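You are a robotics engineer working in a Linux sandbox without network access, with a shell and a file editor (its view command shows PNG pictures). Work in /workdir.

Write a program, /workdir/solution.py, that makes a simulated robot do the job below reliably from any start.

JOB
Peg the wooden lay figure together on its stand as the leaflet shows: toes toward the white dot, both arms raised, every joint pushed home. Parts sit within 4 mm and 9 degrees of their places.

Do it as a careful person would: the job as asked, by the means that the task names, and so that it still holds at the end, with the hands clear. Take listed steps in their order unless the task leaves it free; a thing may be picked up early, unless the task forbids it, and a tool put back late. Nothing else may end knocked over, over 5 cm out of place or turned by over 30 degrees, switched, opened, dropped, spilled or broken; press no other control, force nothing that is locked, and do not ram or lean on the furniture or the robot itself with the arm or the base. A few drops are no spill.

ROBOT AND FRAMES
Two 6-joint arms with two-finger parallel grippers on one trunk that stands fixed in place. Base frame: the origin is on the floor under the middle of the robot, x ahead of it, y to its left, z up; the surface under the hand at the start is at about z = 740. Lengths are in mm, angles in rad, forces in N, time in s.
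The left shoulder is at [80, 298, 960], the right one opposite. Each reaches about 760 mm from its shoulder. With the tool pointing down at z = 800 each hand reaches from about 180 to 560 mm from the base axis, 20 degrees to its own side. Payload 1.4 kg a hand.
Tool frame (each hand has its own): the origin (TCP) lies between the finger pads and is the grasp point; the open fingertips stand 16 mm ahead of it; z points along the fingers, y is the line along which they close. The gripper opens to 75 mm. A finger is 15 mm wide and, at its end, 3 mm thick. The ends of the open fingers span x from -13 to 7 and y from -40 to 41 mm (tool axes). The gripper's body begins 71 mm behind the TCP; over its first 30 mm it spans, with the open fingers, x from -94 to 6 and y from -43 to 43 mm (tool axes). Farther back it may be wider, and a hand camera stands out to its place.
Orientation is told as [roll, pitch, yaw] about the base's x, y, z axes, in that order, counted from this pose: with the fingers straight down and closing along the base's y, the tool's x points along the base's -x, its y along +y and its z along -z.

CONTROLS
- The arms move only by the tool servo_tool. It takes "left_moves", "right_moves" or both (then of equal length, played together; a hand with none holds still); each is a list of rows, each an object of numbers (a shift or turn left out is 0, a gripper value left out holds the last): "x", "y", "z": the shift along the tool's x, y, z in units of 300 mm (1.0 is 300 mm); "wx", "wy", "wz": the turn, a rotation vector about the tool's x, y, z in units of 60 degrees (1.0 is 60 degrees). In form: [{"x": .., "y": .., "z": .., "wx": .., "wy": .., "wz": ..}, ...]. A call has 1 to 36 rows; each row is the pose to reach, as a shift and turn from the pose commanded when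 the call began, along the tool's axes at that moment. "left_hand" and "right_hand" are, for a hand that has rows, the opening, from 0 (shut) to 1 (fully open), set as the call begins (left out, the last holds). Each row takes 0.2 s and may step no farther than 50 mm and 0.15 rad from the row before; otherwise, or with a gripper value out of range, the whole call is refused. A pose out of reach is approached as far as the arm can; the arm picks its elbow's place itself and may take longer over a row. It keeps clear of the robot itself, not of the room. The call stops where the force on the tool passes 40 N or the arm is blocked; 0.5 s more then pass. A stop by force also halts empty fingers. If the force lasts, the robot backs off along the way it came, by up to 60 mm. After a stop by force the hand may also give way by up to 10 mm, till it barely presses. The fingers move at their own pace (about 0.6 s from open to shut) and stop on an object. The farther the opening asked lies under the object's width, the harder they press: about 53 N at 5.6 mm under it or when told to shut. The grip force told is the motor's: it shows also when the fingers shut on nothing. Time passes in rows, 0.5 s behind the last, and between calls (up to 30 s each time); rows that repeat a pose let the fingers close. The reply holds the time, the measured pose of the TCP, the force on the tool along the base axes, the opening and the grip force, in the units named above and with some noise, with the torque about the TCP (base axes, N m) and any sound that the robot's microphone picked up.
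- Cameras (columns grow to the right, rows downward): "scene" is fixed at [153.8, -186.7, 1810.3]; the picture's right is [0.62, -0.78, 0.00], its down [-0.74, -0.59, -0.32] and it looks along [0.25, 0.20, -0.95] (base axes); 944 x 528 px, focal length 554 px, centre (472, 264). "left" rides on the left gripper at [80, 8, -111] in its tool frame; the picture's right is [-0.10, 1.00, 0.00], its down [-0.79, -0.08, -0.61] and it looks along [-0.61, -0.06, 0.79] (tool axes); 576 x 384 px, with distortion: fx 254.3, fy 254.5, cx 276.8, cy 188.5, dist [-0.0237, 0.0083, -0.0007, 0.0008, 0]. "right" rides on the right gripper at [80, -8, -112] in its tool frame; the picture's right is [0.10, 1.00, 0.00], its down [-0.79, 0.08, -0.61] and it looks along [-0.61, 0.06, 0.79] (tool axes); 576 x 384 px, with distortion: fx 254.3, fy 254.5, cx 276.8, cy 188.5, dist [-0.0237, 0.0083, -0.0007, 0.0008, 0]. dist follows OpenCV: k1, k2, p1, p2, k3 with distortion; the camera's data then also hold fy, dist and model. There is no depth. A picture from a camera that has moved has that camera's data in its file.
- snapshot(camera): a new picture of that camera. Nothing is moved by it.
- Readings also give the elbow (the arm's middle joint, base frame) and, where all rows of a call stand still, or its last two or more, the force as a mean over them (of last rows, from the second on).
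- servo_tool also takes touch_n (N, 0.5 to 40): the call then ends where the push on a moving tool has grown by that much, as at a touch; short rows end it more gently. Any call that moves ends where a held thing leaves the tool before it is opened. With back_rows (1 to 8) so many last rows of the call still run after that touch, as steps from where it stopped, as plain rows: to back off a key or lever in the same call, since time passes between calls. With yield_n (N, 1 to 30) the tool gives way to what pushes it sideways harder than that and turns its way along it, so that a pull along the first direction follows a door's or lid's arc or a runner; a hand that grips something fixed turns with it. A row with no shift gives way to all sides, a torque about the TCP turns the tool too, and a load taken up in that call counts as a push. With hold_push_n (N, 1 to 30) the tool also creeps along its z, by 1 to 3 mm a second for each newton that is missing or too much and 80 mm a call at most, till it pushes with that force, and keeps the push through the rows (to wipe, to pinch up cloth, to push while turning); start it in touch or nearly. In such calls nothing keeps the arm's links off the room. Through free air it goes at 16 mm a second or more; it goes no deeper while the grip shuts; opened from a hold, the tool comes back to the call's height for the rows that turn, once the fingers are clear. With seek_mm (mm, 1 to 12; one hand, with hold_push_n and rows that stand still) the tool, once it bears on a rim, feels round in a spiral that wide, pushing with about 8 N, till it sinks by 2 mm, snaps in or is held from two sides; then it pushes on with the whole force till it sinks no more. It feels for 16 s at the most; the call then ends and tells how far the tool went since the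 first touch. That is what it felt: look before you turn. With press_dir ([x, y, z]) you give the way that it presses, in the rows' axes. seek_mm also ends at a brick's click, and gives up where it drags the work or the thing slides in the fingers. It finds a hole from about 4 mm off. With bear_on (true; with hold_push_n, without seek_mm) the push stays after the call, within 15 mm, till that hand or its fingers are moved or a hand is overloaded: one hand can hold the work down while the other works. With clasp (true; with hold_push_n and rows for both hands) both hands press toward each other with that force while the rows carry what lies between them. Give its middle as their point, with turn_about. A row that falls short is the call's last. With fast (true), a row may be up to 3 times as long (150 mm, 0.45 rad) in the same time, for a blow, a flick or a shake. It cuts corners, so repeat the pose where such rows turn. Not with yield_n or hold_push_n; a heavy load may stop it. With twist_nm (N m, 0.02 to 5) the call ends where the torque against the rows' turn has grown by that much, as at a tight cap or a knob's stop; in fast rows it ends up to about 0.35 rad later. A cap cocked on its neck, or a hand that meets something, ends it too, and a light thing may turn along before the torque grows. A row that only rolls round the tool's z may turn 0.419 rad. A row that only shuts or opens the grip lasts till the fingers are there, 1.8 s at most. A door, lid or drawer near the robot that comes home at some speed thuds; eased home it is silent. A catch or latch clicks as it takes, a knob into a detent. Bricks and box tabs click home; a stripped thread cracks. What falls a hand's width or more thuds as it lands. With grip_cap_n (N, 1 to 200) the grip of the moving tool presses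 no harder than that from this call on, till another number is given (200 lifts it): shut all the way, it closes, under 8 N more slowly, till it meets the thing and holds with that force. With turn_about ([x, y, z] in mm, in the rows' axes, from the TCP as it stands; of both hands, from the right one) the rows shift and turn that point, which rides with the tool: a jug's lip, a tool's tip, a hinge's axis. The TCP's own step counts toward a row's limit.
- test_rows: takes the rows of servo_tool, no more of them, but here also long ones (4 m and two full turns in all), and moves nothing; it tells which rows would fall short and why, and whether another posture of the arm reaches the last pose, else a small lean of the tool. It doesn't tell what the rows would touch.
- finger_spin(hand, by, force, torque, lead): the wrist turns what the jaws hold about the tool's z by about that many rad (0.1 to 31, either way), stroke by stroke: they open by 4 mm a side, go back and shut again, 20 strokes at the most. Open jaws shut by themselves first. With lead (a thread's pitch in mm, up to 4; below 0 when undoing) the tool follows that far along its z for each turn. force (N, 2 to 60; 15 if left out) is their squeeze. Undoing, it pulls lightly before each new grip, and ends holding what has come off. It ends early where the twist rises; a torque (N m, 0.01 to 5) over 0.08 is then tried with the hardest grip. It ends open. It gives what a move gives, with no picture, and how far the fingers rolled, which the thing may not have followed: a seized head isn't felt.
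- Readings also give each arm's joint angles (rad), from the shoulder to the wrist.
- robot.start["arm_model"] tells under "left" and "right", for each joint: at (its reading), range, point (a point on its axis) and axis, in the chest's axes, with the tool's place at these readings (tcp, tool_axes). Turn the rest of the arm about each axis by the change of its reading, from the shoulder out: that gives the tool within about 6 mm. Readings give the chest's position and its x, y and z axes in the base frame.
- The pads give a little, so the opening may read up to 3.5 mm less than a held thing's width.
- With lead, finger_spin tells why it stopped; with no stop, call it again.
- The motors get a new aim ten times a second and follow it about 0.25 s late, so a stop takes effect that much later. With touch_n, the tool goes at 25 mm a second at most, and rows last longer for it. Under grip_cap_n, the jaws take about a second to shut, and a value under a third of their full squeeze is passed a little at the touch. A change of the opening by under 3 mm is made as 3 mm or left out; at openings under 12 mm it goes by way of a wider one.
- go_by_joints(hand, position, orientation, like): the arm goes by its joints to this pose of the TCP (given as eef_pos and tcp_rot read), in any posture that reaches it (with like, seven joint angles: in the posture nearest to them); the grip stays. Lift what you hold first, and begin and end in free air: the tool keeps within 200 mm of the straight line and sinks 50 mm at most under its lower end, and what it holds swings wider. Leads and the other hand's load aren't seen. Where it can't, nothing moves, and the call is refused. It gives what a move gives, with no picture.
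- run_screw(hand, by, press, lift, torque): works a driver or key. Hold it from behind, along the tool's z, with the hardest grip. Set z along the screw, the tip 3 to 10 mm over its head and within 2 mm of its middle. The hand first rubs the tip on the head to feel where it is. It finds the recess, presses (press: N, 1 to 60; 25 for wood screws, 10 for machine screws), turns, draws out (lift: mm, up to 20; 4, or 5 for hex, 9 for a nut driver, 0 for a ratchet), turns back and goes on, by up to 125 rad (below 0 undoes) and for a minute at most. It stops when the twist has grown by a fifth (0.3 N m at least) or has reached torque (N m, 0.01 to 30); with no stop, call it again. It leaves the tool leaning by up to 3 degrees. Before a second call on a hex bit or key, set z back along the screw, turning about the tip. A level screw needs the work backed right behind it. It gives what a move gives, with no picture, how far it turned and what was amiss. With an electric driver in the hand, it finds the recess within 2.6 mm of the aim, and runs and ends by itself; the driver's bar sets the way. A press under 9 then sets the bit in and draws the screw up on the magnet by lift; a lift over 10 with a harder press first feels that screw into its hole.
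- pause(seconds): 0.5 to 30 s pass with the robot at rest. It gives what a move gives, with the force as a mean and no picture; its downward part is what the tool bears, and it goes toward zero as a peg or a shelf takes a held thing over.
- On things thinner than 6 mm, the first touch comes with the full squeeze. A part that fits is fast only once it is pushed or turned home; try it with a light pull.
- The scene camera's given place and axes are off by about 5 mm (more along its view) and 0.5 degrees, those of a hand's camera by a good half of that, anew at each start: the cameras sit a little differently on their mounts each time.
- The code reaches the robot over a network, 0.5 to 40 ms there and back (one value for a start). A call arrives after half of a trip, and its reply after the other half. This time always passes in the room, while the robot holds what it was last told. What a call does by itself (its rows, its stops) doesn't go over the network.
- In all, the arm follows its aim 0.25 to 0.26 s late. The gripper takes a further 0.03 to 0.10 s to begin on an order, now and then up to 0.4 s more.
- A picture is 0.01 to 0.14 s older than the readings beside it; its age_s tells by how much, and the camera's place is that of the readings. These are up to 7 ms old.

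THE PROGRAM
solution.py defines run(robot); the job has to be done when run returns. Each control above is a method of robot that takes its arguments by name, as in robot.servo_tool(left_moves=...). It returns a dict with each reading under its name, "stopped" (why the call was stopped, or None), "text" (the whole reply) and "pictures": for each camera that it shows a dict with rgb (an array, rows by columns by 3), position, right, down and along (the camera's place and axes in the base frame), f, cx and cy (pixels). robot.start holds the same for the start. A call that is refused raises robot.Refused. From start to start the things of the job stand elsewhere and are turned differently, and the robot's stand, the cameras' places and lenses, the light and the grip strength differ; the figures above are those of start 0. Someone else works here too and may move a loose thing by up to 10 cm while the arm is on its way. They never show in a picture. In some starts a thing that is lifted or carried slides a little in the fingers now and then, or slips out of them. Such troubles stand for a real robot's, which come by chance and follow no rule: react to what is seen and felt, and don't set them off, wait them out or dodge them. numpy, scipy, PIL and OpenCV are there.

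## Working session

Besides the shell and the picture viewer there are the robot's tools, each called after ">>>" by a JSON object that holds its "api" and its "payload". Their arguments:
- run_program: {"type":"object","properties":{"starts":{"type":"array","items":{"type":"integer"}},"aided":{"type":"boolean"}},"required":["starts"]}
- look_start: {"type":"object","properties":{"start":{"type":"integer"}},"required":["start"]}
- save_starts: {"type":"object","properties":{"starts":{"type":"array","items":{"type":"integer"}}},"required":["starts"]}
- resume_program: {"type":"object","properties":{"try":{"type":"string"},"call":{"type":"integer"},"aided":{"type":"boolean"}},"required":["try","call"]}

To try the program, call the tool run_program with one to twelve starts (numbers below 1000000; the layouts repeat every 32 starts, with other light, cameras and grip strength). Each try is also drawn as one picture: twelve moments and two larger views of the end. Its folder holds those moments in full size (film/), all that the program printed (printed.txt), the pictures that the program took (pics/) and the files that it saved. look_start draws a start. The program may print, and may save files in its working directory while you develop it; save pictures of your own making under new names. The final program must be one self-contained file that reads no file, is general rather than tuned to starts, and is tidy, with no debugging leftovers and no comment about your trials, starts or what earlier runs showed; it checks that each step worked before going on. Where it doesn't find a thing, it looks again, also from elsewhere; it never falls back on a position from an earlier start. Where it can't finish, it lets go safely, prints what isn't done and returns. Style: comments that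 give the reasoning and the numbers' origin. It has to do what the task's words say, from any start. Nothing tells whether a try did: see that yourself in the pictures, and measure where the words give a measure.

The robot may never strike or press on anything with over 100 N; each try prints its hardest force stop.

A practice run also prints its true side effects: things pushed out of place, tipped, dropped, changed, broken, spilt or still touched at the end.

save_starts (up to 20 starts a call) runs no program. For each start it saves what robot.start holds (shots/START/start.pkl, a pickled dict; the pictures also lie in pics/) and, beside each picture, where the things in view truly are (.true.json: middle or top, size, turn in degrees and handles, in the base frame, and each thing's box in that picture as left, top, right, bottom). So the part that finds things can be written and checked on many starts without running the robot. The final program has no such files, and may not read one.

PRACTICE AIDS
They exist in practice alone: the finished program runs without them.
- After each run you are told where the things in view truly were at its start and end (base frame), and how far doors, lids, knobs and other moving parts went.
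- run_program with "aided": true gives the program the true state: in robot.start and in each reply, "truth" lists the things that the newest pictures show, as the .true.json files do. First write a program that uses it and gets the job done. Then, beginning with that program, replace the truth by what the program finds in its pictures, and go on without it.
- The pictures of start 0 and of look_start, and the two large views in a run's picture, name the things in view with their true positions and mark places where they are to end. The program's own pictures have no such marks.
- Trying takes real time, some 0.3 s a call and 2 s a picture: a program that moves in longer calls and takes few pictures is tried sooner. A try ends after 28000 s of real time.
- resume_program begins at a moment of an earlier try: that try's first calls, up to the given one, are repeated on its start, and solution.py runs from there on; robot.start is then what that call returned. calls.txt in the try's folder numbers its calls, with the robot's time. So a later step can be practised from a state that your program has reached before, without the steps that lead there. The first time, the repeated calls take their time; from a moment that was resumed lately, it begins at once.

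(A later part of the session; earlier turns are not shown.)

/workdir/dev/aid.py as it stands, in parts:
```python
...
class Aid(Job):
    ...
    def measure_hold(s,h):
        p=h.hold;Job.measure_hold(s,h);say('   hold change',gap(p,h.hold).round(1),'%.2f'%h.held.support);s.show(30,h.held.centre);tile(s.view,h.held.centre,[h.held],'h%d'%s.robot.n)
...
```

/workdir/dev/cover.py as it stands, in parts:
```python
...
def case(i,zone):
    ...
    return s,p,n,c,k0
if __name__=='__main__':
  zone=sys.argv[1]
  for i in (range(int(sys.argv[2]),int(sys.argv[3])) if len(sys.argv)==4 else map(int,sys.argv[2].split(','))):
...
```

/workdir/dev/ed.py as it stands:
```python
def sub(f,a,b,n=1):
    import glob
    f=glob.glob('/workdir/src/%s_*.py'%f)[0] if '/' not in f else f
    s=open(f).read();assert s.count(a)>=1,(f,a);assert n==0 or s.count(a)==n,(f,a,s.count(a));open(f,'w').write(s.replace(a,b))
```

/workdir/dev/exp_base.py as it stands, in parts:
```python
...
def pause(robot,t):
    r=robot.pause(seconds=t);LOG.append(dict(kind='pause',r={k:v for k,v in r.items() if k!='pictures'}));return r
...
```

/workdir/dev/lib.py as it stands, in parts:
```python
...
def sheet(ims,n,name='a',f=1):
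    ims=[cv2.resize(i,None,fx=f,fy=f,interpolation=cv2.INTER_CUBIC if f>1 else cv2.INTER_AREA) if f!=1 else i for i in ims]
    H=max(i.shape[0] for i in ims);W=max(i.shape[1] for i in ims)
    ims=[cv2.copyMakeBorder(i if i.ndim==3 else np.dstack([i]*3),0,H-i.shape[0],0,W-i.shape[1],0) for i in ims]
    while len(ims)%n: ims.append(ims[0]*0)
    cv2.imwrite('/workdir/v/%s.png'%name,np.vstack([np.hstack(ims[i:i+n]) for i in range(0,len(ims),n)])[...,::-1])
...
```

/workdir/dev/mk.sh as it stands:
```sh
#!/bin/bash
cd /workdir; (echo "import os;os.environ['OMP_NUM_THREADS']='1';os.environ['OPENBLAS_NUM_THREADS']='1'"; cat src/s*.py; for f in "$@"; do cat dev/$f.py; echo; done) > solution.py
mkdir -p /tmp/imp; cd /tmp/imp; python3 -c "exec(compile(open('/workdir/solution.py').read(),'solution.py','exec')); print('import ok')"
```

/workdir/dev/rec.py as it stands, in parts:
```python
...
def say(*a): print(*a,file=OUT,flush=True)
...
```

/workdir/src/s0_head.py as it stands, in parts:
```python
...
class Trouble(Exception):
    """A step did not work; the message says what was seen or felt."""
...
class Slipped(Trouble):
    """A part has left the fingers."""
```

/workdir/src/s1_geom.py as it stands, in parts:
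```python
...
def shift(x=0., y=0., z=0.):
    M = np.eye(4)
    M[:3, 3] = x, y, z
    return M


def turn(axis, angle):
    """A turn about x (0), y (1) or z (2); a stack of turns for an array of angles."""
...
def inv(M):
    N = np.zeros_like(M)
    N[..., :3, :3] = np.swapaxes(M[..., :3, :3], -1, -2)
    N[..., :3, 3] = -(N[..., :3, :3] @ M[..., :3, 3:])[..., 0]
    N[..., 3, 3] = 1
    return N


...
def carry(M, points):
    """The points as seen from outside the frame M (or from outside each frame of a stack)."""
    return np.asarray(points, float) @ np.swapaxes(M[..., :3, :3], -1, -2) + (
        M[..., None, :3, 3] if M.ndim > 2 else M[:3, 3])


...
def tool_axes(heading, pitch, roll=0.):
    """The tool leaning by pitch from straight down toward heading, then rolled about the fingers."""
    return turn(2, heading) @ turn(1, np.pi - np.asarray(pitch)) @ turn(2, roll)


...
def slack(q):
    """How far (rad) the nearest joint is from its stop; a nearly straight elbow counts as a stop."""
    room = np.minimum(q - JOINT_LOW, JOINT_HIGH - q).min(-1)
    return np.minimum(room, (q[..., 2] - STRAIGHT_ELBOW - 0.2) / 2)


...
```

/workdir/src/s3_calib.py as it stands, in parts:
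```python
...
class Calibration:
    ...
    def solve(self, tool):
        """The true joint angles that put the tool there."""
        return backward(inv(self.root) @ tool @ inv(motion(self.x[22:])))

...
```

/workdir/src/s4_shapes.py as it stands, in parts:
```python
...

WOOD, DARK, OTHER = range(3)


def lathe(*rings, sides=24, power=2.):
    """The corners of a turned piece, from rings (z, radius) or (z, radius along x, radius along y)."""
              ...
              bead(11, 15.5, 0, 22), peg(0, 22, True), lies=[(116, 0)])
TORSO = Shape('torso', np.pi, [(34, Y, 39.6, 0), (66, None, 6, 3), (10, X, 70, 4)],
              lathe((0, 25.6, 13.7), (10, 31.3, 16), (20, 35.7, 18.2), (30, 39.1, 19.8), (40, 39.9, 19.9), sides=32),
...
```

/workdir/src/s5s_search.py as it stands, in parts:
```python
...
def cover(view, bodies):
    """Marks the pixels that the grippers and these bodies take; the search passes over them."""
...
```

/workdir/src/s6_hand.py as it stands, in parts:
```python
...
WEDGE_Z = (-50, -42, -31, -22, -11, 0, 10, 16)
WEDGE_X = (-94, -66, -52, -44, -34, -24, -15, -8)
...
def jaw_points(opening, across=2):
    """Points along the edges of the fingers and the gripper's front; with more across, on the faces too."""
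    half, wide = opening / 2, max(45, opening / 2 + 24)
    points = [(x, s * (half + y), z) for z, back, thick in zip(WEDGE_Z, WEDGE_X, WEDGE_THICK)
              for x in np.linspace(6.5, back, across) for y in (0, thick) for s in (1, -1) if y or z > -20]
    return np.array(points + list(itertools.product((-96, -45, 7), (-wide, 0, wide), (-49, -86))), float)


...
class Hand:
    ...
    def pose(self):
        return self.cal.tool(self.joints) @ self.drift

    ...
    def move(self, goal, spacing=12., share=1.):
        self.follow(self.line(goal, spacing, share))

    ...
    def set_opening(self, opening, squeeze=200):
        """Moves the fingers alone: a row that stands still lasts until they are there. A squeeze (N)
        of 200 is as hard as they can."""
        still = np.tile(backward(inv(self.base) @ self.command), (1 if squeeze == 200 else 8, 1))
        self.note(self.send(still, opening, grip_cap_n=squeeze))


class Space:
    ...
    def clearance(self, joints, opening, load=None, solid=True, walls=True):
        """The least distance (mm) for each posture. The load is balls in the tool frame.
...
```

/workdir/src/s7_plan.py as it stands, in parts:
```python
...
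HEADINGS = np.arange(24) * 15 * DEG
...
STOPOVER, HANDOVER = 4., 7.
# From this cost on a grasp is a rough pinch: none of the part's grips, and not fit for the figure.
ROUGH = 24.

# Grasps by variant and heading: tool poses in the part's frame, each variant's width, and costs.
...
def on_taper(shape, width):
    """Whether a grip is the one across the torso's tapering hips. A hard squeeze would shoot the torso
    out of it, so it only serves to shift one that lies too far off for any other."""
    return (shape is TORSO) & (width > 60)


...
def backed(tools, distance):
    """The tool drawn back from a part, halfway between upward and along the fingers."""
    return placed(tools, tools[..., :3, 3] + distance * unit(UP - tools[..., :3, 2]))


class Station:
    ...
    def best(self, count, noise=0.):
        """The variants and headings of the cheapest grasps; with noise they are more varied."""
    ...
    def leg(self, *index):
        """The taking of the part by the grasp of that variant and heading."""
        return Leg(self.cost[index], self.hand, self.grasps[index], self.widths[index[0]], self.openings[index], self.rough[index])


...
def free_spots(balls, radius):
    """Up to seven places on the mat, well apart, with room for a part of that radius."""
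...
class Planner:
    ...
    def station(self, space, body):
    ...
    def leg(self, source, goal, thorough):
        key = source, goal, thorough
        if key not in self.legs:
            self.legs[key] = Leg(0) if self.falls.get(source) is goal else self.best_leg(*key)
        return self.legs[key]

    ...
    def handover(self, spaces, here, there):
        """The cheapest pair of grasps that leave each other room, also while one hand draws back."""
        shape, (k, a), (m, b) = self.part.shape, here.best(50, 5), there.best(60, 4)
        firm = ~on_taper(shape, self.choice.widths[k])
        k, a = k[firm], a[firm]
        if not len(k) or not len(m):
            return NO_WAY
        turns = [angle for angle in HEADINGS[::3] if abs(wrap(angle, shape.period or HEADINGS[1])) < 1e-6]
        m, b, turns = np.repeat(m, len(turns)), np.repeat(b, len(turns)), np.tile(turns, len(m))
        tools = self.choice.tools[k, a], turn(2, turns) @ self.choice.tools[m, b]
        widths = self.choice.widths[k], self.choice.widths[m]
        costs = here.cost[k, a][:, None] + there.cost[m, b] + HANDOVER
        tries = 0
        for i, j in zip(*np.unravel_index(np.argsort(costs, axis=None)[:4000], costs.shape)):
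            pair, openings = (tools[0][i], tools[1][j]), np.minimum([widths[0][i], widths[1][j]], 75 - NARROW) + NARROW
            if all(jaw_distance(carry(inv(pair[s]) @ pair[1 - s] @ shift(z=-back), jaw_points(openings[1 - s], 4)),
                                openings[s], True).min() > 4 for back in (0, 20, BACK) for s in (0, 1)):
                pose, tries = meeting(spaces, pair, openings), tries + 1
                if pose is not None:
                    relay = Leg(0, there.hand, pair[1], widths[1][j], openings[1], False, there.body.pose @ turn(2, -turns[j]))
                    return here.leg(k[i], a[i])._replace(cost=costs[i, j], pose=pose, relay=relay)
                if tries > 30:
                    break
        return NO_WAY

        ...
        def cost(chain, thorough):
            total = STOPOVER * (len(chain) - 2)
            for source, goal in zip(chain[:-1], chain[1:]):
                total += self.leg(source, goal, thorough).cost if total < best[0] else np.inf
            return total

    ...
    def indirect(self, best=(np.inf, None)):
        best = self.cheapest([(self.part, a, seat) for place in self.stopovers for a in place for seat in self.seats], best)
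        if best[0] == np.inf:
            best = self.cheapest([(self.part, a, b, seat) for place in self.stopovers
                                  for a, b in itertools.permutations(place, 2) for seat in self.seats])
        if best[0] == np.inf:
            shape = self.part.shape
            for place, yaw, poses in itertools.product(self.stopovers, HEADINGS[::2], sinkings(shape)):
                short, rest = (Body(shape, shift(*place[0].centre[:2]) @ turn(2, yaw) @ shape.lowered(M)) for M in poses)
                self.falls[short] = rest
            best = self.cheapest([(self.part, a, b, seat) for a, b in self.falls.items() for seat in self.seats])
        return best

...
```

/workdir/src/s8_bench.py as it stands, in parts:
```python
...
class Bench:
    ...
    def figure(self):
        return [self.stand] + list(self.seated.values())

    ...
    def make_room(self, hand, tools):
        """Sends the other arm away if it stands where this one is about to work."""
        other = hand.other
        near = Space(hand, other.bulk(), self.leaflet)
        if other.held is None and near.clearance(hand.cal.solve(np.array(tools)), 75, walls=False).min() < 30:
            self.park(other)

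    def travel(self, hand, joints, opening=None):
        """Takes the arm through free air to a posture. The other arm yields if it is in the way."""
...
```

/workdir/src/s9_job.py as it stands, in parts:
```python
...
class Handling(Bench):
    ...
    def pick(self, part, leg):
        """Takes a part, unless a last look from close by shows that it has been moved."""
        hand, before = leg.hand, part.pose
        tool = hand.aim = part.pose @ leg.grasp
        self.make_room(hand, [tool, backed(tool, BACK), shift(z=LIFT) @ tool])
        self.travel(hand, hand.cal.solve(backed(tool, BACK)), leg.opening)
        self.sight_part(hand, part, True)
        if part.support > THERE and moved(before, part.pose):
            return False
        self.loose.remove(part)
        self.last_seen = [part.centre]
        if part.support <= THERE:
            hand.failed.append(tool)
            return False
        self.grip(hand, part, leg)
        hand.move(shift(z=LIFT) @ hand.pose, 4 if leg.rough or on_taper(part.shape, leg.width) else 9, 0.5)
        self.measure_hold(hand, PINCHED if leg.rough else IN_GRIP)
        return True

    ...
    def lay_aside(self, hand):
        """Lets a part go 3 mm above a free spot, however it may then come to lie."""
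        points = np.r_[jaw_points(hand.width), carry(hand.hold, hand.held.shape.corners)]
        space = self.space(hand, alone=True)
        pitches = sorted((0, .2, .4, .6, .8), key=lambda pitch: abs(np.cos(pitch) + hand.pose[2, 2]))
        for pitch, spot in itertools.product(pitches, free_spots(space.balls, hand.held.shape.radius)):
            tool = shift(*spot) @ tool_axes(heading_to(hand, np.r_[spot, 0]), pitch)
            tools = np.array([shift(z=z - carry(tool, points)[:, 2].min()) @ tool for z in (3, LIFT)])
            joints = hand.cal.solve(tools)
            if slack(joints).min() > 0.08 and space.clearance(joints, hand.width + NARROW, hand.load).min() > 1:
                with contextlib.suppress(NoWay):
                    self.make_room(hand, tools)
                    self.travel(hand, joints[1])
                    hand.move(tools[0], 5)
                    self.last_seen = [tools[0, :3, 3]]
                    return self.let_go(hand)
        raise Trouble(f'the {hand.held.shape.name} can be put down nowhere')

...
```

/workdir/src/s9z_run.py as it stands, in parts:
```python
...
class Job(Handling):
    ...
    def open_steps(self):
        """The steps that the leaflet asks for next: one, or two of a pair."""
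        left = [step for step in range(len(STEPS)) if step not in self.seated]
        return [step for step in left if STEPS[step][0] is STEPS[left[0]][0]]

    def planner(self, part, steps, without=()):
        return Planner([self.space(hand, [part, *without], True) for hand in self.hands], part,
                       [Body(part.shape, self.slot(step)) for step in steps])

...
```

```bash
cd /workdir; cat > /tmp/e5.py <<'EOF'
exec(open('/workdir/dev/ed.py').read())
sub('s7','''# From this cost on a grasp is a rough pinch: none of the part's grips, and not fit for the figure.
ROUGH = 24.
''','')
sub('s4','''WOOD, DARK, OTHER = range(3)
''','''WOOD, DARK, OTHER = range(3)
# From this cost on a grip is rough: it serves to shift a part, but not to put it on the figure.
ROUGH = 24.
''')
sub('s4','(10, X, 70, 4)','(10, X, 70, ROUGH + 6)')
sub('s9','4 if leg.rough or on_taper(part.shape, leg.width) else 9','4 if leg.rough else 9')
sub('s7','''        if best[0] == np.inf:
            shape = self.part.shape''','''        if best[0] > ROUGH:
            shape = self.part.shape''')
sub('s7','for a, b in self.falls.items() for seat in self.seats])','for a, b in self.falls.items() for seat in self.seats], best)')
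sub('s9','''        """Lets a part go 3 mm above a free spot, however it may then come to lie."""
        points = np.r_[jaw_points(hand.width), carry(hand.hold, hand.held.shape.corners)]
        space = self.space(hand, alone=True)
        pitches = sorted((0, .2, .4, .6, .8), key=lambda pitch: abs(np.cos(pitch) + hand.pose[2, 2]))
        for pitch, spot in itertools.product(pitches, free_spots(space.balls, hand.held.shape.radius)):
''','''        """Lets a part go 3 mm above a free spot, as near to a resting tilt as the fingers can hold it."""
        shape, space, pitches = hand.held.shape, self.space(hand, alone=True), np.arange(0, 1.01, .1)
        points = np.r_[jaw_points(hand.width), carry(hand.hold, shape.corners)]
        tilts = np.arccos((tool_axes(0, pitches) @ hand.hold)[:, 2, 2])
        misfit = np.min([abs(tilts - np.arccos(rest[2, 2])) for rest in shape.rests[:2]], 0)
        for pitch, spot in itertools.product(pitches[np.argsort(misfit)], free_spots(space.balls, shape.radius)):
''')
sub('s9',"raise Trouble(f'the {hand.held.shape.name} can be put down nowhere')","raise Trouble(f'the {shape.name} can be put down nowhere')")
EOF
python3 /tmp/e5.py; (timeout 575 python3 dev/cover.py edge 60,16,27,38,49,71,0,11 > /tmp/c1.txt 2>&1 &  (timeout 275 python3 dev/cover.py mat 110,154,159,165,170,176,115,126,137,148,181; timeout 290 python3 dev/sim.py 2 5) > /tmp/c2.txt 2>&1; wait); cut -c1-330 /tmp/c1.txt /tmp/c2.txt; cat dev/state.py dev/aid.py dev/tiles.py
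```

```text
60 ok   torso L2 [154. 367.] yaw 9 cpu 5 torsL161R52(over) torsR90p
16 ok   torso L8 [154. 319.] yaw 3 cpu 4 torsL133R58(over) torsR90p
27 ok   torso L0 [155. 126.] yaw -8 cpu 4 torsL128R70(LAY)(early) torsL90p
38 ok   torso L3 [147. 238.] yaw -7 cpu 4 torsL146R56(over) torsR90p
49 ok   torso L0 [151. 369.] yaw 4 cpu 4 torsL-143R58(over) torsR90p
71 ok   torso L15 [147.  90.] yaw -7 cpu 7 torsL120R70(LAY)(early) torsL90p
0 ok   foot L13 [123. 178.] yaw -11 cpu 10 footL134R48(down)(early) footR-52R48(over) footL60p
11 ok   foot L2 [123.  68.] yaw 0 cpu 10 footL137R48(down)(early) footR141R48(over) footL53p
110 ok   foot L9 [-142.  248.] yaw 28 cpu 20 footL83p(down)(tip) footL53p
154 ok   foot L4 [ -14. -195.] yaw 80 cpu 9 footR111R48(over) footL60p
159 ok   torso L14 [ 87. -77.] yaw 41 cpu 22 torsR143R58(over) torsL90p
165 ok   foot L9 [-39. 179.] yaw 18 cpu 7 footR140R48(over) footL60p
170 ok   torso L12 [ 77. 237.] yaw 27 cpu 4 torsL-164R56(over) torsR98
176 ok   foot L3 [-170.  285.] yaw -11 cpu 22 footL83p(down)(tip) footL53p
115 ok   torso L10 [-131.  -91.] yaw 158 cpu 3 torsR44p
126 ok   torso L4 [-177. -262.] yaw -32 cpu 4 torsR90p
137 ok   torso L7 [-131.  -48.] yaw -109 cpu 4 torsL98p
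148 ok   torso L1 [ 90. 326.] yaw 127 cpu 2 torsL83p
181 ok   torso L11 [-104. -108.] yaw -129 cpu 3 torsL98p
2 [560.  80.] n 17 cpu 83 robot 596 MB 337 footL53p footL0(down) footR60p shinL60 shinR60 thigR60 thigL45 pelvL45 waisL53p torsL144R54(over) torsR90p neckL45 headL53 armL45p armL38(over) armR83 foreL60 foreL53 handL53 handL105
5 [410. -70.] n 17 cpu 95 robot 603 MB 374 footR53p footL53p shinR60 shinL53 thigL60 thigR45 pelvR-7(down) pelvR45 waisR53p torsL105p neckR45 headR45 armR53(2nd) armR38 foreR45 foreL53 handL45 handR0(down) handR45
import io
class _P(pickle.Pickler):
    def persistent_id(s,o):
        if isinstance(o,Rec): return ('robot',)
        if isinstance(o,Shape): return ('jaws',)+o.key if o.name=='gripper' else ('shape',o.name)
        if isinstance(o,type) and o.__name__ in globals() and globals()[o.__name__] is o and o.__module__ not in('numpy','builtins') and not o.__module__.startswith('scipy'): return ('class',o.__name__)
    def reducer_override(s,o):
        if isinstance(o,(Bench,Hand,Calibration,Body,View)):
            d=dict(o.__dict__)
            if isinstance(o,View): d['cache']={}
            return (copyreg._reconstructor,(type(o),object,None),d)
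        return NotImplemented
import copyreg
def dump(obj,name):
    with open(name,'wb') as f: _P(f).dump(obj)
def undump(name,robot):
    class U(pickle.Unpickler):
        def persistent_load(s,p):
            if p[0]=='robot': return robot
            if p[0]=='jaws': return jaw_shape(*p[1:])
            if p[0]=='shape': return {x.name:x for x in SHAPES+[STAND]}[p[1]]
            return globals()[p[1]]
    return U(open(name,'rb')).load()

_js=jaw_shape
def jaw_shape(*k):
    x=_js(*k);x.key=k;return x
import traceback,resource
def deg(x): return round(float(x)/DEG)
_follow=Hand.follow
def follow(s,rows,*a,**k):
    _follow(s,rows,*a,**k);s.track=(s.cal.tool(s.joints)[:3,3]-s.cal.tool(rows[-1])[:3,3])
Hand.follow=follow
def nm(t): return t['name'][7:]
class Aid(Job):
    origin=None;step=None
    def seen(s,since=0):
        return list({(t['name'],tuple(t['centre'])):t for e in LOG[since:] for t in e['r'].get('truth',[]) if e['kind']!='start'}.values())
    def at(s): return 'call %d t %.0f'%(s.robot.n,next((e['r']['clock'] for e in LOG[::-1] if e['r'].get('clock') is not None),0))
    def show(s,r=100,c=(0,0),since=-2,only=None):
        if s.origin is not None: say('   truth',*['%s(%d %d %d y%d t%d)'%(nm(t)[:4],*np.round(np.array(t['centre'])-s.origin),t['yaw'],t['tilt']) for t in sorted(s.seen(since),key=lambda t:t['centre'][2]) if nm(t) in BYNAME and norm((np.array(t['centre'])-s.origin)[:2]-c[:2])<r and (only is None or nm(t) in only)])
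    def get_bearings(s):
        if RESUME: return
        Job.get_bearings(s);T=s.seen();b=[t for t in T if t['name']=='figure stand']
        if T: s.origin=np.array([*b[0]['centre'][:2],751.]) if b else np.r_[np.median([min((np.array(t['centre'])-b.centre for t in T if nm(t)==b.shape.name),key=lambda d:norm(d[:2]+s.hands[0].from_base[:2,3])) for b in s.loose if any(nm(t)==b.shape.name for t in T)],0)[:2].round(),751]
        say('origin',s.origin,len(s.loose),'stand',gap(turn(2,-np.pi/2),s.stand.pose),'%.2f'%s.stand.support,s.at())
    def take_stock(s,views):
        old=list(s.loose);m=[x.name for x in s.missing];n0=len(LOG);Job.take_stock(s,views);new=[b for b in s.loose if b not in old]
        say('STOCK',len(views),'views; wanted',m if len(m)<6 else len(m),'lost',[b.shape.name for b in old if b not in s.loose],'found',len(new),*['%s(%d %d t%d s%.2f)'%(b.shape.name[:4],*b.centre[:2],deg(b.tilt),b.support) for b in new if len(m)<6 or b.support<.8 or b.tilt>.1],s.at())
        if len(m)<6: s.show(2000,since=n0-3,only=m)
    def pick(s,part,leg):
        G=leg.grasp;say('PICK',part.shape.name,leg.hand.name,part.centre.round(),'pitch',deg(np.arctan2(-G[2,0],-G[2,2])),'w %.0f/%.0f'%(leg.width,leg.opening),'cost %.1f'%leg.cost,s.at());p0=part.pose
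        s.step=None
        try: r=Job.pick(s,part,leg)
        finally: flush('p%04d'%s.robot.n)
        if r: say('   width',leg.hand.width,'hold',gap(inv(leg.grasp),leg.hand.hold).round(1),'%.2f'%part.support)
        else: say('   not taken',gap(p0,part.pose).round(1),'%.2f'%part.support,part.points)
        if r and DROP and DROP(s,part): s.doom=leg.hand
        return r
    def sight_part(s,hand,part,learn):
        p0=part.pose;Job.sight_part(s,hand,part,learn);say('   sight',gap(p0,part.pose).round(1),'drift',gap(np.eye(4),hand.drift).round(1),'%.2f'%part.support,part.points);tile(s.view,part.centre,[part],'g%d'%s.robot.n)
        if not learn: s.show(25,part.centre)
    def look(s,*a,**k):
        s.view=Job.look(s,*a,**k);return s.view
    def measure_hold(s,h):
        p=h.hold;Job.measure_hold(s,h);say('   hold change',gap(p,h.hold).round(1),'%.2f'%h.held.support);s.show(30,h.held.centre);tile(s.view,h.held.centre,[h.held],'h%d'%s.robot.n)
    def put_down(s,h,pose):
        say('   put down at',pose[:3,3].round(),s.at())
        try: Job.put_down(s,h,pose)
        finally: flush('d%04d'%s.robot.n)
    def lay_aside(s,h): say('LAY');Job.lay_aside(s,h)
    def hand_over(s,leg):
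        say('   hand over; pitch',deg(np.arccos(-leg.relay.grasp[2,2])),s.at());s.step=None
        try: Job.hand_over(s,leg)
        finally: flush('o%04d'%s.robot.n)
        h=leg.relay.hand;say('   width',h.width,leg.relay.width,'hold',gap(inv(leg.relay.grasp),h.hold).round(1),'%.2f'%h.held.support)
    def seat(s,h,step,pose):
        s.step=step;s.twist=turn(2,gap(s.slot(step),pose)[5]*DEG);say('   SEAT',step,s.at())
        try: Job.seat(s,h,step,pose)
        finally: s.show(120);flush('s%04d_%02d'%(s.robot.n,step));s.step=None
    def observe(s,part,spread,arrived=(),earlier=()):
        if s.step is None:
            p0=part.pose;views=Job.observe(s,part,spread,arrived,earlier);say('     o',gap(p0,part.pose).round(1),'%.2f'%part.support)
            for v in views.values(): tile(v,part.centre,[part],'%d'%s.robot.n)
            return views
        par=s.seated.get(STEPS[s.step][1],s.stand);p0=par.pose;views=Job.observe(s,part,spread,arrived,earlier);h=[x for x in s.hands if x.held is part];sl=s.slot(s.step)
        T=[np.array(t['centre'])-s.origin-part.centre for t in s.seen(-2) if nm(t)==part.shape.name] if s.origin is not None else []
        say('     e',gap(sl,part.pose@inv(s.twist) if h else part.pose).round(1),'%.2f'%part.support,'par',gap(p0,par.pose).round(1),'%.2f'%par.support,*(('F',h[0].force.round(),'tell',[round(s.telling(v,part,sl[:3,3]+12*UP)) for v in (views[h[0]],views[h[0].other])]) if h else ()),'2nd' if earlier else '','true-est',(min(T,key=norm)@sl[:3,:3]).round() if T else '')
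        for v in views.values(): tile(v,sl[:3,3]+[0,0,10],[part]+[b for b in s.figure if b is not part],'%d'%s.robot.n)
        return views
    def review(s):
        old=dict(s.seated);Job.review(s)
        say('AUDIT',s.at(),'unseated',[k for k in old if k not in s.seated],'loose',len(s.loose),*['%d:%s s%.2f'%(k,gap(s.slot(k),b.pose).round(1),b.support) for k,b in sorted(old.items()) if b.support<.65 or norm(gap(s.slot(k),b.pose)[:3])>1.5 or norm(gap(s.slot(k),b.pose)[3:])>4]);s.show(120,since=-4)
    def recover(s,t):
        say('TROUBLE',t,s.at(),*[h.pose[:3,3].round() for h in s.hands]);Job.recover(s,t)
    def advance(s):
        if len(s.seated)>=LAST: raise Done
        s.n=s.robot.n;s.view=None;dump(s,'call%04d.pkl'%s.n);Job.advance(s)
    doom=None
    def travel(s,hand,joints,opening=None):
        if s.doom is hand and hand.held:
            s.doom=None;q=hand.joints;f=RNG.uniform(.1,1);P=subdivide(s.space(hand).route(q,joints,hand.width,hand.load,10),10,.05);hand.follow(s.space(hand).paced(P[[0,int(f*(len(P)-1))]],hand.width,hand.load));say('FORCED DROP',hand.pose[:3,3].round());hand.set_opening(hand.width+8);s.robot.pause(seconds=1);hand.set_opening(0);raise Slipped('forced')
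        return Job.travel(s,hand,joints,opening)
    def verdict(s):
        if s.origin is None: return
        n0=len(LOG)
        for c in ('scene','left','right'): s.robot.snapshot(camera=c)
        T={(nm(t),tuple(t['centre'])):t for e in LOG[-16:] for t in e['r'].get('truth',[]) if nm(t) in BYNAME}.values();J=copy.copy(s);J.seated={};J.stand=Body(STAND,turn(2,-np.pi/2));bad=[];worst=np.zeros(2)
        for k,st in enumerate(STEPS):
            c=Body(st[0],J.slot(k)).centre;t=min((t for t in T if nm(t)==st[0].name),key=lambda t:norm(np.array(t['centre'])-s.origin-c),default=None)
            if t is None: bad.append('%d unseen'%k);continue
            d=np.array(t['centre'])-s.origin-c;yaw=wrap(t['yaw']*DEG-np.arctan2(J.slot(k)[1,0],J.slot(k)[0,0]),st[0].period)/DEG if st[0].period else 0
            worst=np.maximum(worst,[norm(d),max(abs(yaw),t['tilt'])])
            if norm(d)>3 or abs(yaw)>4 or t['tilt']>3: bad.append('%s%d %s y%.0f t%d'%(st[0].name,k,d.round(),yaw,t['tilt']))
        say('END verdict',worst.round(1),bad)
class Done(Exception): pass
RESUME=None;LAST=99;DROP=None;RNG=np.random.default_rng()
def run(robot):
    robot=Rec(robot)
    if RESUME: s=undump(RESUME,robot);robot.n=s.n;robot.last=robot.start;l,r=s.hands;l.other,r.other=r,l;[s.__dict__.setdefault(k,v) for k,v in dict(plumb=turn(2,-np.pi/2),unfound=0,tries=collections.Counter()).items()]
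    else: s=Aid(robot)
    try:
        try: s.assemble()
        except Trouble as e: say('TROUBLE giving up',e)
        if len(s.seated)==17: s.verdict()
        s.finish()
    except Done: pass
    except Exception:
        say(traceback.format_exc());print('crash')
    say('END',len(s.seated),s.at(),'cpu %.0f'%time.process_time(),'MB',resource.getrusage(0).ru_maxrss//1024);save()
CEN={'foot':(0,-14,16.5),'arm':(26.2,0,14.5)}
BYNAME={s.name:s for s in SHAPES+[STAND]}
def crop(v,c,r,n=300):
    eye=v.pose[:3,3];d=c-eye;L=norm(d);d=d/L;right=unit(np.cross(d,UP));down=np.cross(d,right)
    g=(np.arange(n)-(n-1)/2)/(n/2)*r;P=c+g[None,:,None]*right+g[:,None,None]*down
    uv=v.project(P).astype(np.float32)
    return cv2.remap(v.rgb,uv[...,0],uv[...,1],cv2.INTER_CUBIC),(lambda Q:(lambda q:np.stack([q@right,q@down],-1)/(q@d)[...,None]*L/r*(n/2)+(n-1)/2)(Q-eye))
STRIP=[]
def tile(v,c,bodies,text,r=50,n=220):
    im,pr=crop(v,c,r,n)
    for b in bodies:
        if not v.shows(b.centre,b.shape.radius): continue
        for q in pr(carry(b.pose,visible_outline(v,b,bodies,5)[0])): cv2.circle(im,tuple(np.round(q*16).astype(int).tolist()),9,(0,255,0),-1,cv2.LINE_AA,4)
    cv2.putText(im,text,(3,14),0,.45,(255,255,0),1);STRIP.append(im)
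def flush(name,n=6):
    if not STRIP: return
    while len(STRIP)%n: STRIP.append(STRIP[0]*0)
    cv2.imwrite(name+'.jpg',np.vstack([np.hstack(STRIP[i:i+n]) for i in range(0,len(STRIP),n)])[...,::-1]);STRIP.clear()
```

```bash
cd /workdir; cat > /tmp/e6.py <<'EOF'
exec(open('/workdir/dev/ed.py').read())
sub('s7','''        costs = here.cost[k, a][:, None] + there.cost[m, b] + HANDOVER
''','''        costs = (here.cost + ROUGH * here.rough)[k, a][:, None] + there.cost[m, b] + HANDOVER
''')
sub('/workdir/dev/aid.py',"""    def measure_hold(s,h):
        p=h.hold;Job.measure_hold(s,h);""","""    def measure_hold(s,h,*a):
        p=h.hold;Job.measure_hold(s,h,*a);""")
sub('/workdir/dev/aid.py',"""'w %.0f/%.0f'%(leg.width,leg.opening),""","""'w %.0f/%.0f'%(leg.width,leg.opening)+' ROUGH'*bool(leg.rough),""")
EOF
python3 /tmp/e6.py; cat > /tmp/t.py <<'EOF'
import sys;sys.argv=['x']
exec(open('/workdir/dev/cover.py').read().split("if __name__=='__main__':\n  zone")[0])
def draw(p,leg):
    L=carry(inv(leg.grasp),p.shape.skin);J=jaw_points(leg.width,6);J=J[J[:,2]>-35];ims=[]
    for a,b in((1,2),(1,0)):
        im=np.full((240,240,3),255,np.uint8)
        x,z=L[:,0],L[:,2];ins=(x<6.5)&(x>np.interp(z,WEDGE_Z,WEDGE_X))&(z<16)
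        for P,c in((L[~ins],(200,200,200)),(L[ins],(0,0,255)),(J,(255,0,0))):
            for q in P: cv2.circle(im,(int(120+2.2*q[a]),int(100+2.2*q[b])),1,c,-1)
        ims.append(im)
    im=np.vstack(ims);cv2.putText(im,'%s w%d c%.1f'%(p.shape.name,leg.width,leg.cost),(3,14),0,.5,(0,0,0),1);return im
ims=[]
for i,z in((60,'edge'),(16,'edge'),(49,'edge'),(170,'mat'),(154,'mat'),(45,'edge')):
    s,p,n,c,k0=case(i,z);P=s.planner(p,s.open_steps())
    legs=[st.leg(*ix) for st in [P.station(sp,p) for sp in P.spaces] for ix in zip(*st.best(300))];legs=[l for l in legs if l.rough and l.width<60]
    if legs: ims.append(draw(p,min(legs,key=lambda l:l.cost)))
sheet(ims,6)
EOF
python3 /tmp/t.py
```

```text
(no output)
```

View /workdir/v/a.png

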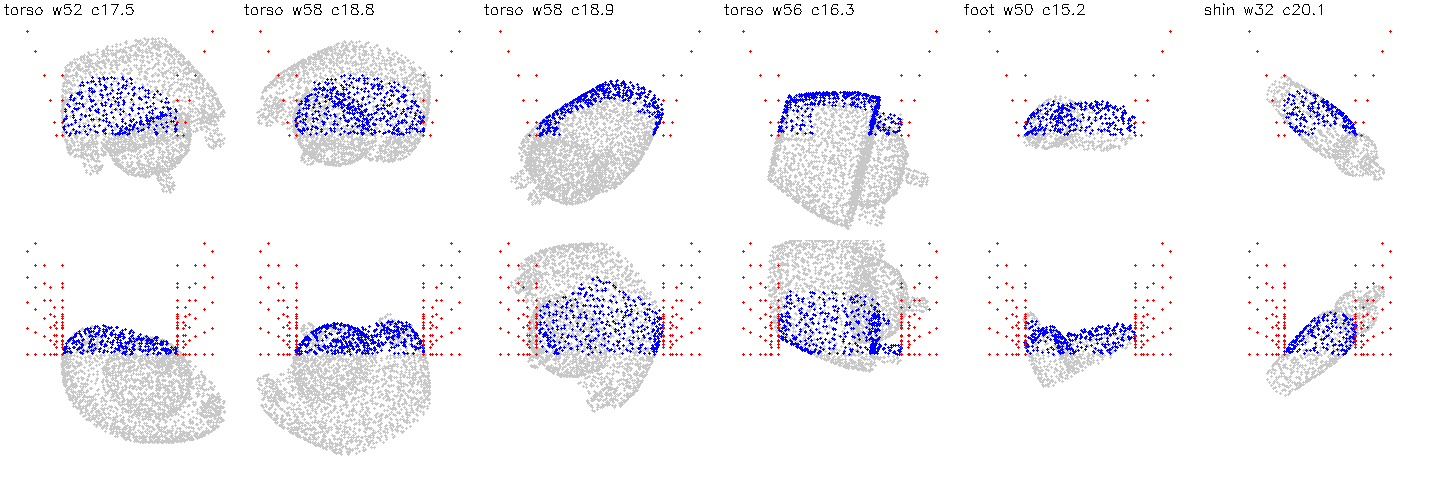

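```bash
cd /workdir; cat > dev/cfg.py <<'EOF'
def DROP(s,part):
    d=s.__dict__.setdefault('dropped',[]);name=part.shape.name
    if name in d: return False
    d.append(name)
    if part.tilt>.5 or RNG.random()>dict(foot=.7,arm=.8,torso=.6).get(name,0): return False
    h=[x for x in s.hands if x.held is part][0];sp=s.space(h,alone=True);spots=free_spots(sp.balls,part.shape.radius+15)
    for z in (4,25,50,80,110):
        T=np.array([shift(*c,z)@turn(2,a)@r@inv(h.hold) for c in spots[:4] for a in HEADINGS for r in part.shape.rests[1:2+(name!='torso')]]);Q=h.cal.solve(T);ok=slack(Q)>.1
        ok[ok]=sp.clearance(Q[ok],h.width+10,h.load)>2
        if ok.any():
            k=RNG.choice(np.nonzero(ok)[0]);s.make_room(h,[T[k]]);s.travel(h,h.cal.solve(shift(z=25)@T[k]));h.move(T[k]);say('FORCED LAY',z,h.pose[:3,3].round())
            h.set_opening(h.width+10);s.robot.pause(seconds=1);h.move(backed(h.pose,30),10,.3);h.set_opening(0);raise Slipped('forced')
    return False
EOF
dev/mk.sh rec state tiles aid cfg
```

```text
import ok
```

>>> {"api": "run_program", "payload": {"starts": [34,39,46,45,40,47], "aided": true}}

```text
start 34: the program ran to its end; ended at 1232 s after 887 calls; force stops 0; side effects: none; picture: runs/032_start34/film.png
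truly, at the start (base frame, mm): figure foot middle [567.0, 299.0, 767.0], turned 173.0 degrees; figure foot middle [558.0, -162.0, 767.0], turned -21.0 degrees; figure shin middle [529.0, 416.0, 788.0], turned 13.0 degrees; figure shin middle [380.0, -52.0, 788.0], turned -83.0 degrees; figure thigh middle [671.0, 367.0, 779.0], turned -156.0 degrees; figure thigh middle [503.0, -291.0, 790.0], turned 129.0 degrees; figure pelvis middle [340.0, -114.0, 775.0], turned -24.0 degrees; figure waist ball middle [678.0, 88.0, 757.0], turned 91.0 degrees; figure torso middle [709.0, 411.0, 759.0], turned 84.0 degrees; figure neck middle [685.0, 260.0, 754.0], turned -147.0 degrees; figure head middle [463.0, 34.0, 773.0], turned -176.0 degrees; figure arm middle [695.0, 200.0, 755.0], turned 135.0 degrees; figure arm middle [496.0, -102.0, 766.0], turned 10.0 degrees; figure forearm middle [483.0, 192.0, 779.0], turned -48.0 degrees; figure forearm middle [392.0, -205.0, 779.0], turned -97.0 degrees; figure hand middle [452.0, 482.0, 746.0], turned 1.0 degrees
truly, at the end (base frame, mm): figure foot middle [544.0, 99.0, 787.0], turned -90.0 degrees; figure foot middle [544.0, 61.0, 787.0], turned -90.0 degrees; figure shin middle [558.0, 99.0, 829.0], turned -22.0 degrees; figure shin middle [558.0, 61.0, 829.0], turned 30.0 degrees; figure thigh middle [558.0, 99.0, 893.0], turned 96.0 degrees; figure thigh middle [558.0, 61.0, 893.0], turned -166.0 degrees; figure pelvis middle [558.0, 81.0, 944.0], turned 92.0 degrees; figure waist ball middle [558.0, 81.0, 973.0], turned 91.0 degrees; figure torso middle [558.0, 81.0, 1013.0], turned 91.0 degrees; figure neck middle [558.0, 80.0, 1050.0], turned 166.0 degrees; figure head middle [558.0, 80.0, 1075.0], turned 133.0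 degrees; figure arm middle [558.0, 139.0, 1032.0], turned 91.0 degrees; figure arm middle [559.0, 22.0, 1032.0], turned -89.0 degrees; figure forearm middle [558.0, 166.0, 1062.0], turned -34.0 degrees; figure forearm middle [559.0, -5.0, 1062.0], turned -12.0 degrees; figure hand middle [559.0, -6.0, 1096.0], turned -90.0 degrees
Setback: the fingers closed to 0.0 mm on the foot, not to 6.
Setback: the fingers closed to 6.9 mm on the waist ball, not to 6.
Setback: the left arm stopped in row 4 (left hand): the held thing left the tool; the commanded pose is now the measured one.
The figure is complete.

start 39: the program ran to its end; ended at 3241 s after 1924 calls; force stops 1, the hardest at 45 N; side effects: none; picture: runs/032_start39/film.png
truly, at the start (base frame, mm): figure foot middle [511.0, 154.0, 767.0], turned -156.0 degrees; figure foot middle [488.0, -299.0, 767.0], turned -3.0 degrees; figure shin middle [629.0, 72.0, 777.0], turned 105.0 degrees; figure shin middle [575.0, -125.0, 788.0], turned -104.0 degrees; figure thigh middle [436.0, 129.0, 790.0], turned -93.0 degrees; figure thigh middle [562.0, -333.0, 790.0], turned 136.0 degrees; figure pelvis middle [324.0, 48.0, 775.0], turned -47.0 degrees; figure waist ball middle [408.0, -48.0, 768.0], turned -52.0 degrees; figure torso middle [430.0, 194.0, 786.0], turned 154.0 degrees; figure neck middle [353.0, 250.0, 765.0], turned -74.0 degrees; figure head middle [550.0, -278.0, 773.0], turned 2.0 degrees; figure arm middle [348.0, 342.0, 766.0], turned -24.0 degrees; figure arm middle [371.0, -365.0, 766.0], turned 131.0 degrees; figure forearm middle [643.0, 220.0, 768.0], turned -98.0 degrees; figure forearm middle [464.0, -393.0, 779.0], turned -10.0 degrees; figure hand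 middle [509.0, 349.0, 769.0], turned 29.0 degrees
truly, at the end (base frame, mm): figure foot middle [494.0, -2.0, 788.0], turned -90.0 degrees; figure foot middle [495.0, -39.0, 789.0], turned -90.0 degrees; figure shin middle [505.0, -4.0, 830.0], turned 64.0 degrees; figure shin middle [513.0, -36.0, 830.0], turned -24.0 degrees; figure thigh middle [497.0, -9.0, 893.0], turned 160.0 degrees; figure thigh middle [522.0, -31.0, 893.0], turned -121.0 degrees; figure pelvis middle [509.0, -20.0, 945.0], turned -26.0 degrees; figure waist ball middle [509.0, -20.0, 974.0], turned -115.0 degrees; figure torso middle [479.0, -181.0, 771.0], turned -9.0 degrees; figure neck middle [474.0, -222.0, 770.0], turned -176.0 degrees; figure head middle [473.0, -247.0, 767.0], turned -179.0 degrees; figure arm middle [418.0, -192.0, 769.0], turned 171.0 degrees; figure forearm middle [643.0, 220.0, 768.0], turned -98.0 degrees; figure forearm middle [464.0, -393.0, 779.0], turned -10.0 degrees; figure hand middle [509.0, 349.0, 769.0], turned 29.0 degrees; figure hand middle [379.0, -300.0, 769.0], turned 96.0 degrees
Setback: the foot has left the right hand.
Setback: the torso has left the left hand.
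Setback: the fingers closed to 0.0 mm on the torso, not to 6.
Setback: the left arm does not reach.
Setback: not to be found: torso.
Setback: the arm has left the right hand.
Setback: the arm does not find its peg.
Setback: the arm does not find its peg.
Setback: the fingers closed to 0.0 mm on the arm, not to 6.
Setback: the left arm stopped in row 7 (left hand): the force on the tool passed its limit at 45 N (the readings are from after the stop); the commanded pose is now the measured one.
Setback: the fingers closed to 0.0 mm on the arm, not to 6.
Setback: the left arm does not reach.
Setback: the arm does not find its peg.
Setback: the arm and its peg do not both show.
Setback: not to be found: neck, arm.
Not done, or not seen to be home: torso, neck, head, arm, arm, forearm, forearm, hand, hand.

start 46: the program ran to its end; ended at 1072 s after 763 calls; force stops 0; side effects: none; picture: runs/032_start46/film.png
truly, at the start (base frame, mm): figure foot middle [551.0, 339.0, 767.0], turned -32.0 degrees; figure foot middle [459.0, -266.0, 767.0], turned -78.0 degrees; figure shin middle [542.0, 96.0, 788.0], turned 122.0 degrees; figure shin middle [379.0, -181.0, 788.0], turned 178.0 degrees; figure thigh middle [697.0, 203.0, 752.0], turned -105.0 degrees; figure thigh middle [365.0, -276.0, 790.0], turned 76.0 degrees; figure pelvis middle [403.0, 25.0, 775.0], turned -90.0 degrees; figure waist ball middle [440.0, -94.0, 768.0], turned -10.0 degrees; figure torso middle [620.0, 296.0, 786.0], turned -73.0 degrees; figure neck middle [451.0, 62.0, 765.0], turned -51.0 degrees; figure head middle [468.0, -164.0, 773.0], turned 72.0 degrees; figure arm middle [528.0, 154.0, 766.0], turned -3.0 degrees; figure arm middle [448.0, -344.0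, 766.0], turned 138.0 degrees; figure forearm middle [594.0, 106.0, 779.0], turned -110.0 degrees; figure forearm middle [569.0, -211.0, 779.0], turned -163.0 degrees; figure hand middle [682.0, 291.0, 758.0], turned 35.0 degrees
truly, at the end (base frame, mm): figure foot middle [544.0, -1.0, 787.0], turned -91.0 degrees; figure foot middle [544.0, -39.0, 787.0], turned -90.0 degrees; figure shin middle [558.0, -39.0, 829.0], turned -145.0 degrees; figure shin middle [558.0, -1.0, 829.0], turned 139.0 degrees; figure thigh middle [558.0, -1.0, 893.0], turned 121.0 degrees; figure thigh middle [558.0, -39.0, 893.0], turned 116.0 degrees; figure pelvis middle [558.0, -20.0, 944.0], turned -90.0 degrees; figure waist ball middle [558.0, -20.0, 973.0], turned -90.0 degrees; figure torso middle [558.0, -20.0, 1013.0], turned -90.0 degrees; figure neck middle [558.0, -20.0, 1050.0], turned 5.0 degrees; figure head middle [558.0, -20.0, 1075.0], turned 120.0 degrees; figure arm middle [559.0, 39.0, 1032.0], turned 90.0 degrees; figure arm middle [558.0, -78.0, 1032.0], turned -90.0 degrees; figure forearm middle [559.0, 66.0, 1062.0], turned -63.0 degrees; figure forearm middle [558.0, -105.0, 1062.0], turned -163.0 degrees; figure hand middle [559.0, 66.0, 1096.0], turned -89.0 degrees
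Setback: the arm has left the right hand.
Setback: the hand does not show in its place.
The figure is complete.

start 45: the program ran to its end; ended at 2788 s after 1495 calls; force stops 0; side effects: none; picture: runs/032_start45/film.png
truly, at the start (base frame, mm): figure foot middle [576.0, 150.0, 767.0], turned -103.0 degrees; figure foot middle [503.0, -332.0, 767.0], turned -45.0 degrees; figure shin middle [530.0, 204.0, 788.0], turned 150.0 degrees; figure shin middle [557.0, -153.0, 788.0], turned -139.0 degrees; figure thigh middle [394.0, 272.0, 790.0], turned -142.0 degrees; figure thigh middle [511.0, -108.0, 790.0], turned -169.0 degrees; figure pelvis middle [298.0, -194.0, 775.0], turned 1.0 degrees; figure waist ball middle [436.0, -254.0, 768.0], turned -170.0 degrees; figure torso middle [316.0, 323.0, 786.0], turned 5.0 degrees; figure neck middle [451.0, 330.0, 765.0], turned -53.0 degrees; figure head middle [332.0, -140.0, 773.0], turned 27.0 degrees; figure arm middle [643.0, 300.0, 755.0], turned -36.0 degrees; figure arm middle [427.0, -99.0, 766.0], turned -131.0 degrees; figure forearm middle [642.0, 154.0, 768.0], turned 28.0 degrees; figure forearm middle [451.0, -299.0, 779.0], turned -87.0 degrees; figure hand middle [653.0, 236.0, 758.0], turned 33.0 degrees
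truly, at the end (base frame, mm): figure foot middle [494.0, 11.0, 787.0], turned -90.0 degrees; figure foot middle [494.0, 49.0, 787.0], turned -90.0 degrees; figure shin middle [509.0, 49.0, 829.0], turned 127.0 degrees; figure shin middle [508.0, 11.0, 829.0], turned -114.0 degrees; figure thigh middle [508.0, 10.0, 893.0], turned -125.0 degrees; figure thigh middle [509.0, 49.0, 893.0], turned 120.0 degrees; figure pelvis middle [509.0, 29.0, 944.0], turned 88.0 degrees; figure waist ball middle [509.0, 29.0, 973.0], turned 84.0 degrees; figure torso middle [421.0, 153.0, 771.0], turned -148.0 degrees; figure neck middle [441.0, 121.0, 771.0], turned -156.0 degrees; figure head middle [454.0, 97.0, 768.0], turned 32.0 degrees; figure arm middle [383.0, 105.0, 764.0], turned -148.0 degrees; figure arm middle [339.0, 5.0, 759.0], turned 134.0 degrees; figure forearm middle [642.0, 154.0, 768.0], turned 28.0 degrees; figure forearm middle [451.0, -299.0, 779.0], turned -87.0 degrees; figure hand middle [653.0, 236.0, 758.0], turned 33.0 degrees
Setback: the foot has left the right hand.
Setback: the arm has left the right hand.
Setback: the fingers closed to 0.0 mm on the arm, not to 6.
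Setback: the arm has left the right hand.
Setback: the fingers closed to 0.0 mm on the arm, not to 6.
Setback: the arm does not find its peg.
Setback: the arm and its peg do not both show.
Setback: not to be found: torso, neck, head, arm.
Setback: not to be found: neck, head, arm.
Setback: not to be found: neck, arm.
Not done, or not seen to be home: torso, neck, head, arm, arm, forearm, forearm, hand, hand.

start 40: the program ran to its end; ended at 1370 s after 863 calls; force stops 0; side effects: none; picture: runs/032_start40/film.png
truly, at the start (base frame, mm): figure foot middle [478.0, 429.0, 767.0], turned 164.0 degrees; figure foot middle [551.0, -237.0, 767.0], turned 8.0 degrees; figure shin middle [674.0, 187.0, 777.0], turned 48.0 degrees; figure shin middle [472.0, -149.0, 788.0], turned -77.0 degrees; figure thigh middle [359.0, 252.0, 790.0], turned 12.0 degrees; figure thigh middle [469.0, -70.0, 790.0], turned 122.0 degrees; figure pelvis middle [354.0, 123.0, 775.0], turned -89.0 degrees; figure waist ball middle [362.0, -72.0, 768.0], turned 30.0 degrees; figure torso middle [690.0, 340.0, 775.0], turned -90.0 degrees; figure neck middle [371.0, 420.0, 765.0], turned -91.0 degrees; figure head middle [444.0, 47.0, 773.0], turned -170.0 degrees; figure arm middle [392.0, 365.0, 766.0], turned -34.0 degrees; figure arm middle [420.0, -220.0, 766.0], turned 32.0 degrees; figure forearm middle [610.0, 181.0, 779.0], turned 158.0 degrees; figure forearm middle [704.0, 96.0, 768.0], turned 121.0 degrees; figure hand middle [521.0, 432.0, 769.0], turned 75.0 degrees
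truly, at the end (base frame, mm): figure foot middle [544.0, 99.0, 787.0], turned -90.0 degrees; figure foot middle [544.0, 61.0, 787.0], turned -90.0 degrees; figure shin middle [558.0, 99.0, 829.0], turned 24.0 degrees; figure shin middle [558.0, 61.0, 829.0], turned 4.0 degrees; figure thigh middle [558.0, 61.0, 893.0], turned 54.0 degrees; figure thigh middle [558.0, 99.0, 893.0], turned 31.0 degrees; figure pelvis middle [558.0, 80.0, 944.0], turned 90.0 degrees; figure waist ball middle [558.0, 80.0, 973.0], turned 90.0 degrees; figure torso middle [558.0, 80.0, 1013.0], turned -92.0 degrees; figure neck middle [558.0, 80.0, 1050.0], turned -174.0 degrees; figure head middle [558.0, 80.0, 1075.0], turned 125.0 degrees; figure arm middle [556.0, 21.0, 1032.0], turned -92.0 degrees; figure arm middle [373.0, 174.0, 759.0], turned 32.0 degrees; figure forearm middle [610.0, 181.0, 779.0], turned 158.0 degrees; figure forearm middle [470.0, 230.0, 779.0], turned 150.0 degrees; figure hand middle [521.0, 432.0, 769.0], turned 75.0 degrees
Setback: the arm has left the left hand.
Setback: the fingers closed to 0.0 mm on the arm, not to 6.
Setback: the fingers closed to 0.0 mm on the arm, not to 6.
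Setback: the left arm does not reach.
Setback: the fingers closed to 0.0 mm on the arm, not to 6.
Setback: the fingers closed to 0.0 mm on the arm, not to 6.
Setback: the fingers closed to 28.1 mm on the arm, not to 21.
Setback: the fingers closed to 0.0 mm on the arm, not to 6.
Setback: the fingers closed to 0.0 mm on the arm, not to 6.
Setback: the fingers closed to 0.0 mm on the arm, not to 6.
Not done, or not seen to be home: arm, forearm, forearm, hand, hand.

start 47: the program ran to its end; ended at 1269 s after 909 calls; force stops 0; side effects: none; picture: runs/032_start47/film.png
truly, at the start (base frame, mm): figure foot middle [639.0, 258.0, 756.0], turned -94.0 degrees; figure foot middle [399.0, -33.0, 767.0], turned 125.0 degrees; figure shin middle [376.0, 183.0, 788.0], turned 55.0 degrees; figure shin middle [505.0, -54.0, 788.0], turned -171.0 degrees; figure thigh middle [306.0, 342.0, 790.0], turned 24.0 degrees; figure thigh middle [520.0, -281.0, 790.0], turned 38.0 degrees; figure pelvis middle [291.0, 98.0, 775.0], turned -39.0 degrees; figure waist ball middle [409.0, -87.0, 768.0], turned -107.0 degrees; figure torso middle [466.0, 335.0, 786.0], turned -2.0 degrees; figure neck middle [353.0, 422.0, 765.0], turned 109.0 degrees; figure head middle [391.0, -257.0, 773.0], turned 5.0 degrees; figure arm middle [643.0, 373.0, 755.0], turned -73.0 degrees; figure arm middle [491.0, -172.0, 766.0], turned -126.0 degrees; figure forearm middle [518.0, 176.0, 779.0], turned -22.0 degrees; figure forearm middle [582.0, -183.0, 779.0], turned 143.0 degrees; figure hand middle [553.0, 233.0, 769.0], turned 169.0 degrees
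truly, at the end (base frame, mm): figure foot middle [494.0, 99.0, 787.0], turned -90.0 degrees; figure foot middle [494.0, 61.0, 787.0], turned -91.0 degrees; figure shin middle [508.0, 99.0, 829.0], turned -52.0 degrees; figure shin middle [508.0, 61.0, 829.0], turned -154.0 degrees; figure thigh middle [508.0, 99.0, 893.0], turned -13.0 degrees; figure thigh middle [508.0, 60.0, 893.0], turned 46.0 degrees; figure pelvis middle [508.0, 80.0, 944.0], turned -90.0 degrees; figure waist ball middle [508.0, 80.0, 973.0], turned -90.0 degrees; figure torso middle [509.0, 79.0, 1013.0], turned -90.0 degrees; figure neck middle [509.0, 79.0, 1050.0], turned 22.0 degrees; figure head middle [508.0, 79.0, 1075.0], turned 32.0 degrees; figure arm middle [509.0, 138.0, 1032.0], turned 90.0 degrees; figure arm middle [508.0, 21.0, 1032.0], turned -90.0 degrees; figure forearm middle [509.0, 165.0, 1062.0], turned 25.0 degrees; figure forearm middle [508.0, -7.0, 1062.0], turned 68.0 degrees; figure hand middle [509.0, 166.0, 1096.0], turned -87.0 degrees
Setback: the fingers closed to 15.0 mm on the foot, not to 6.
Setback: the right arm does not reach.
Setback: the fingers closed to 6.9 mm on the waist ball, not to 6.
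Setback: the hand does not show in its place.
The figure is complete.
```

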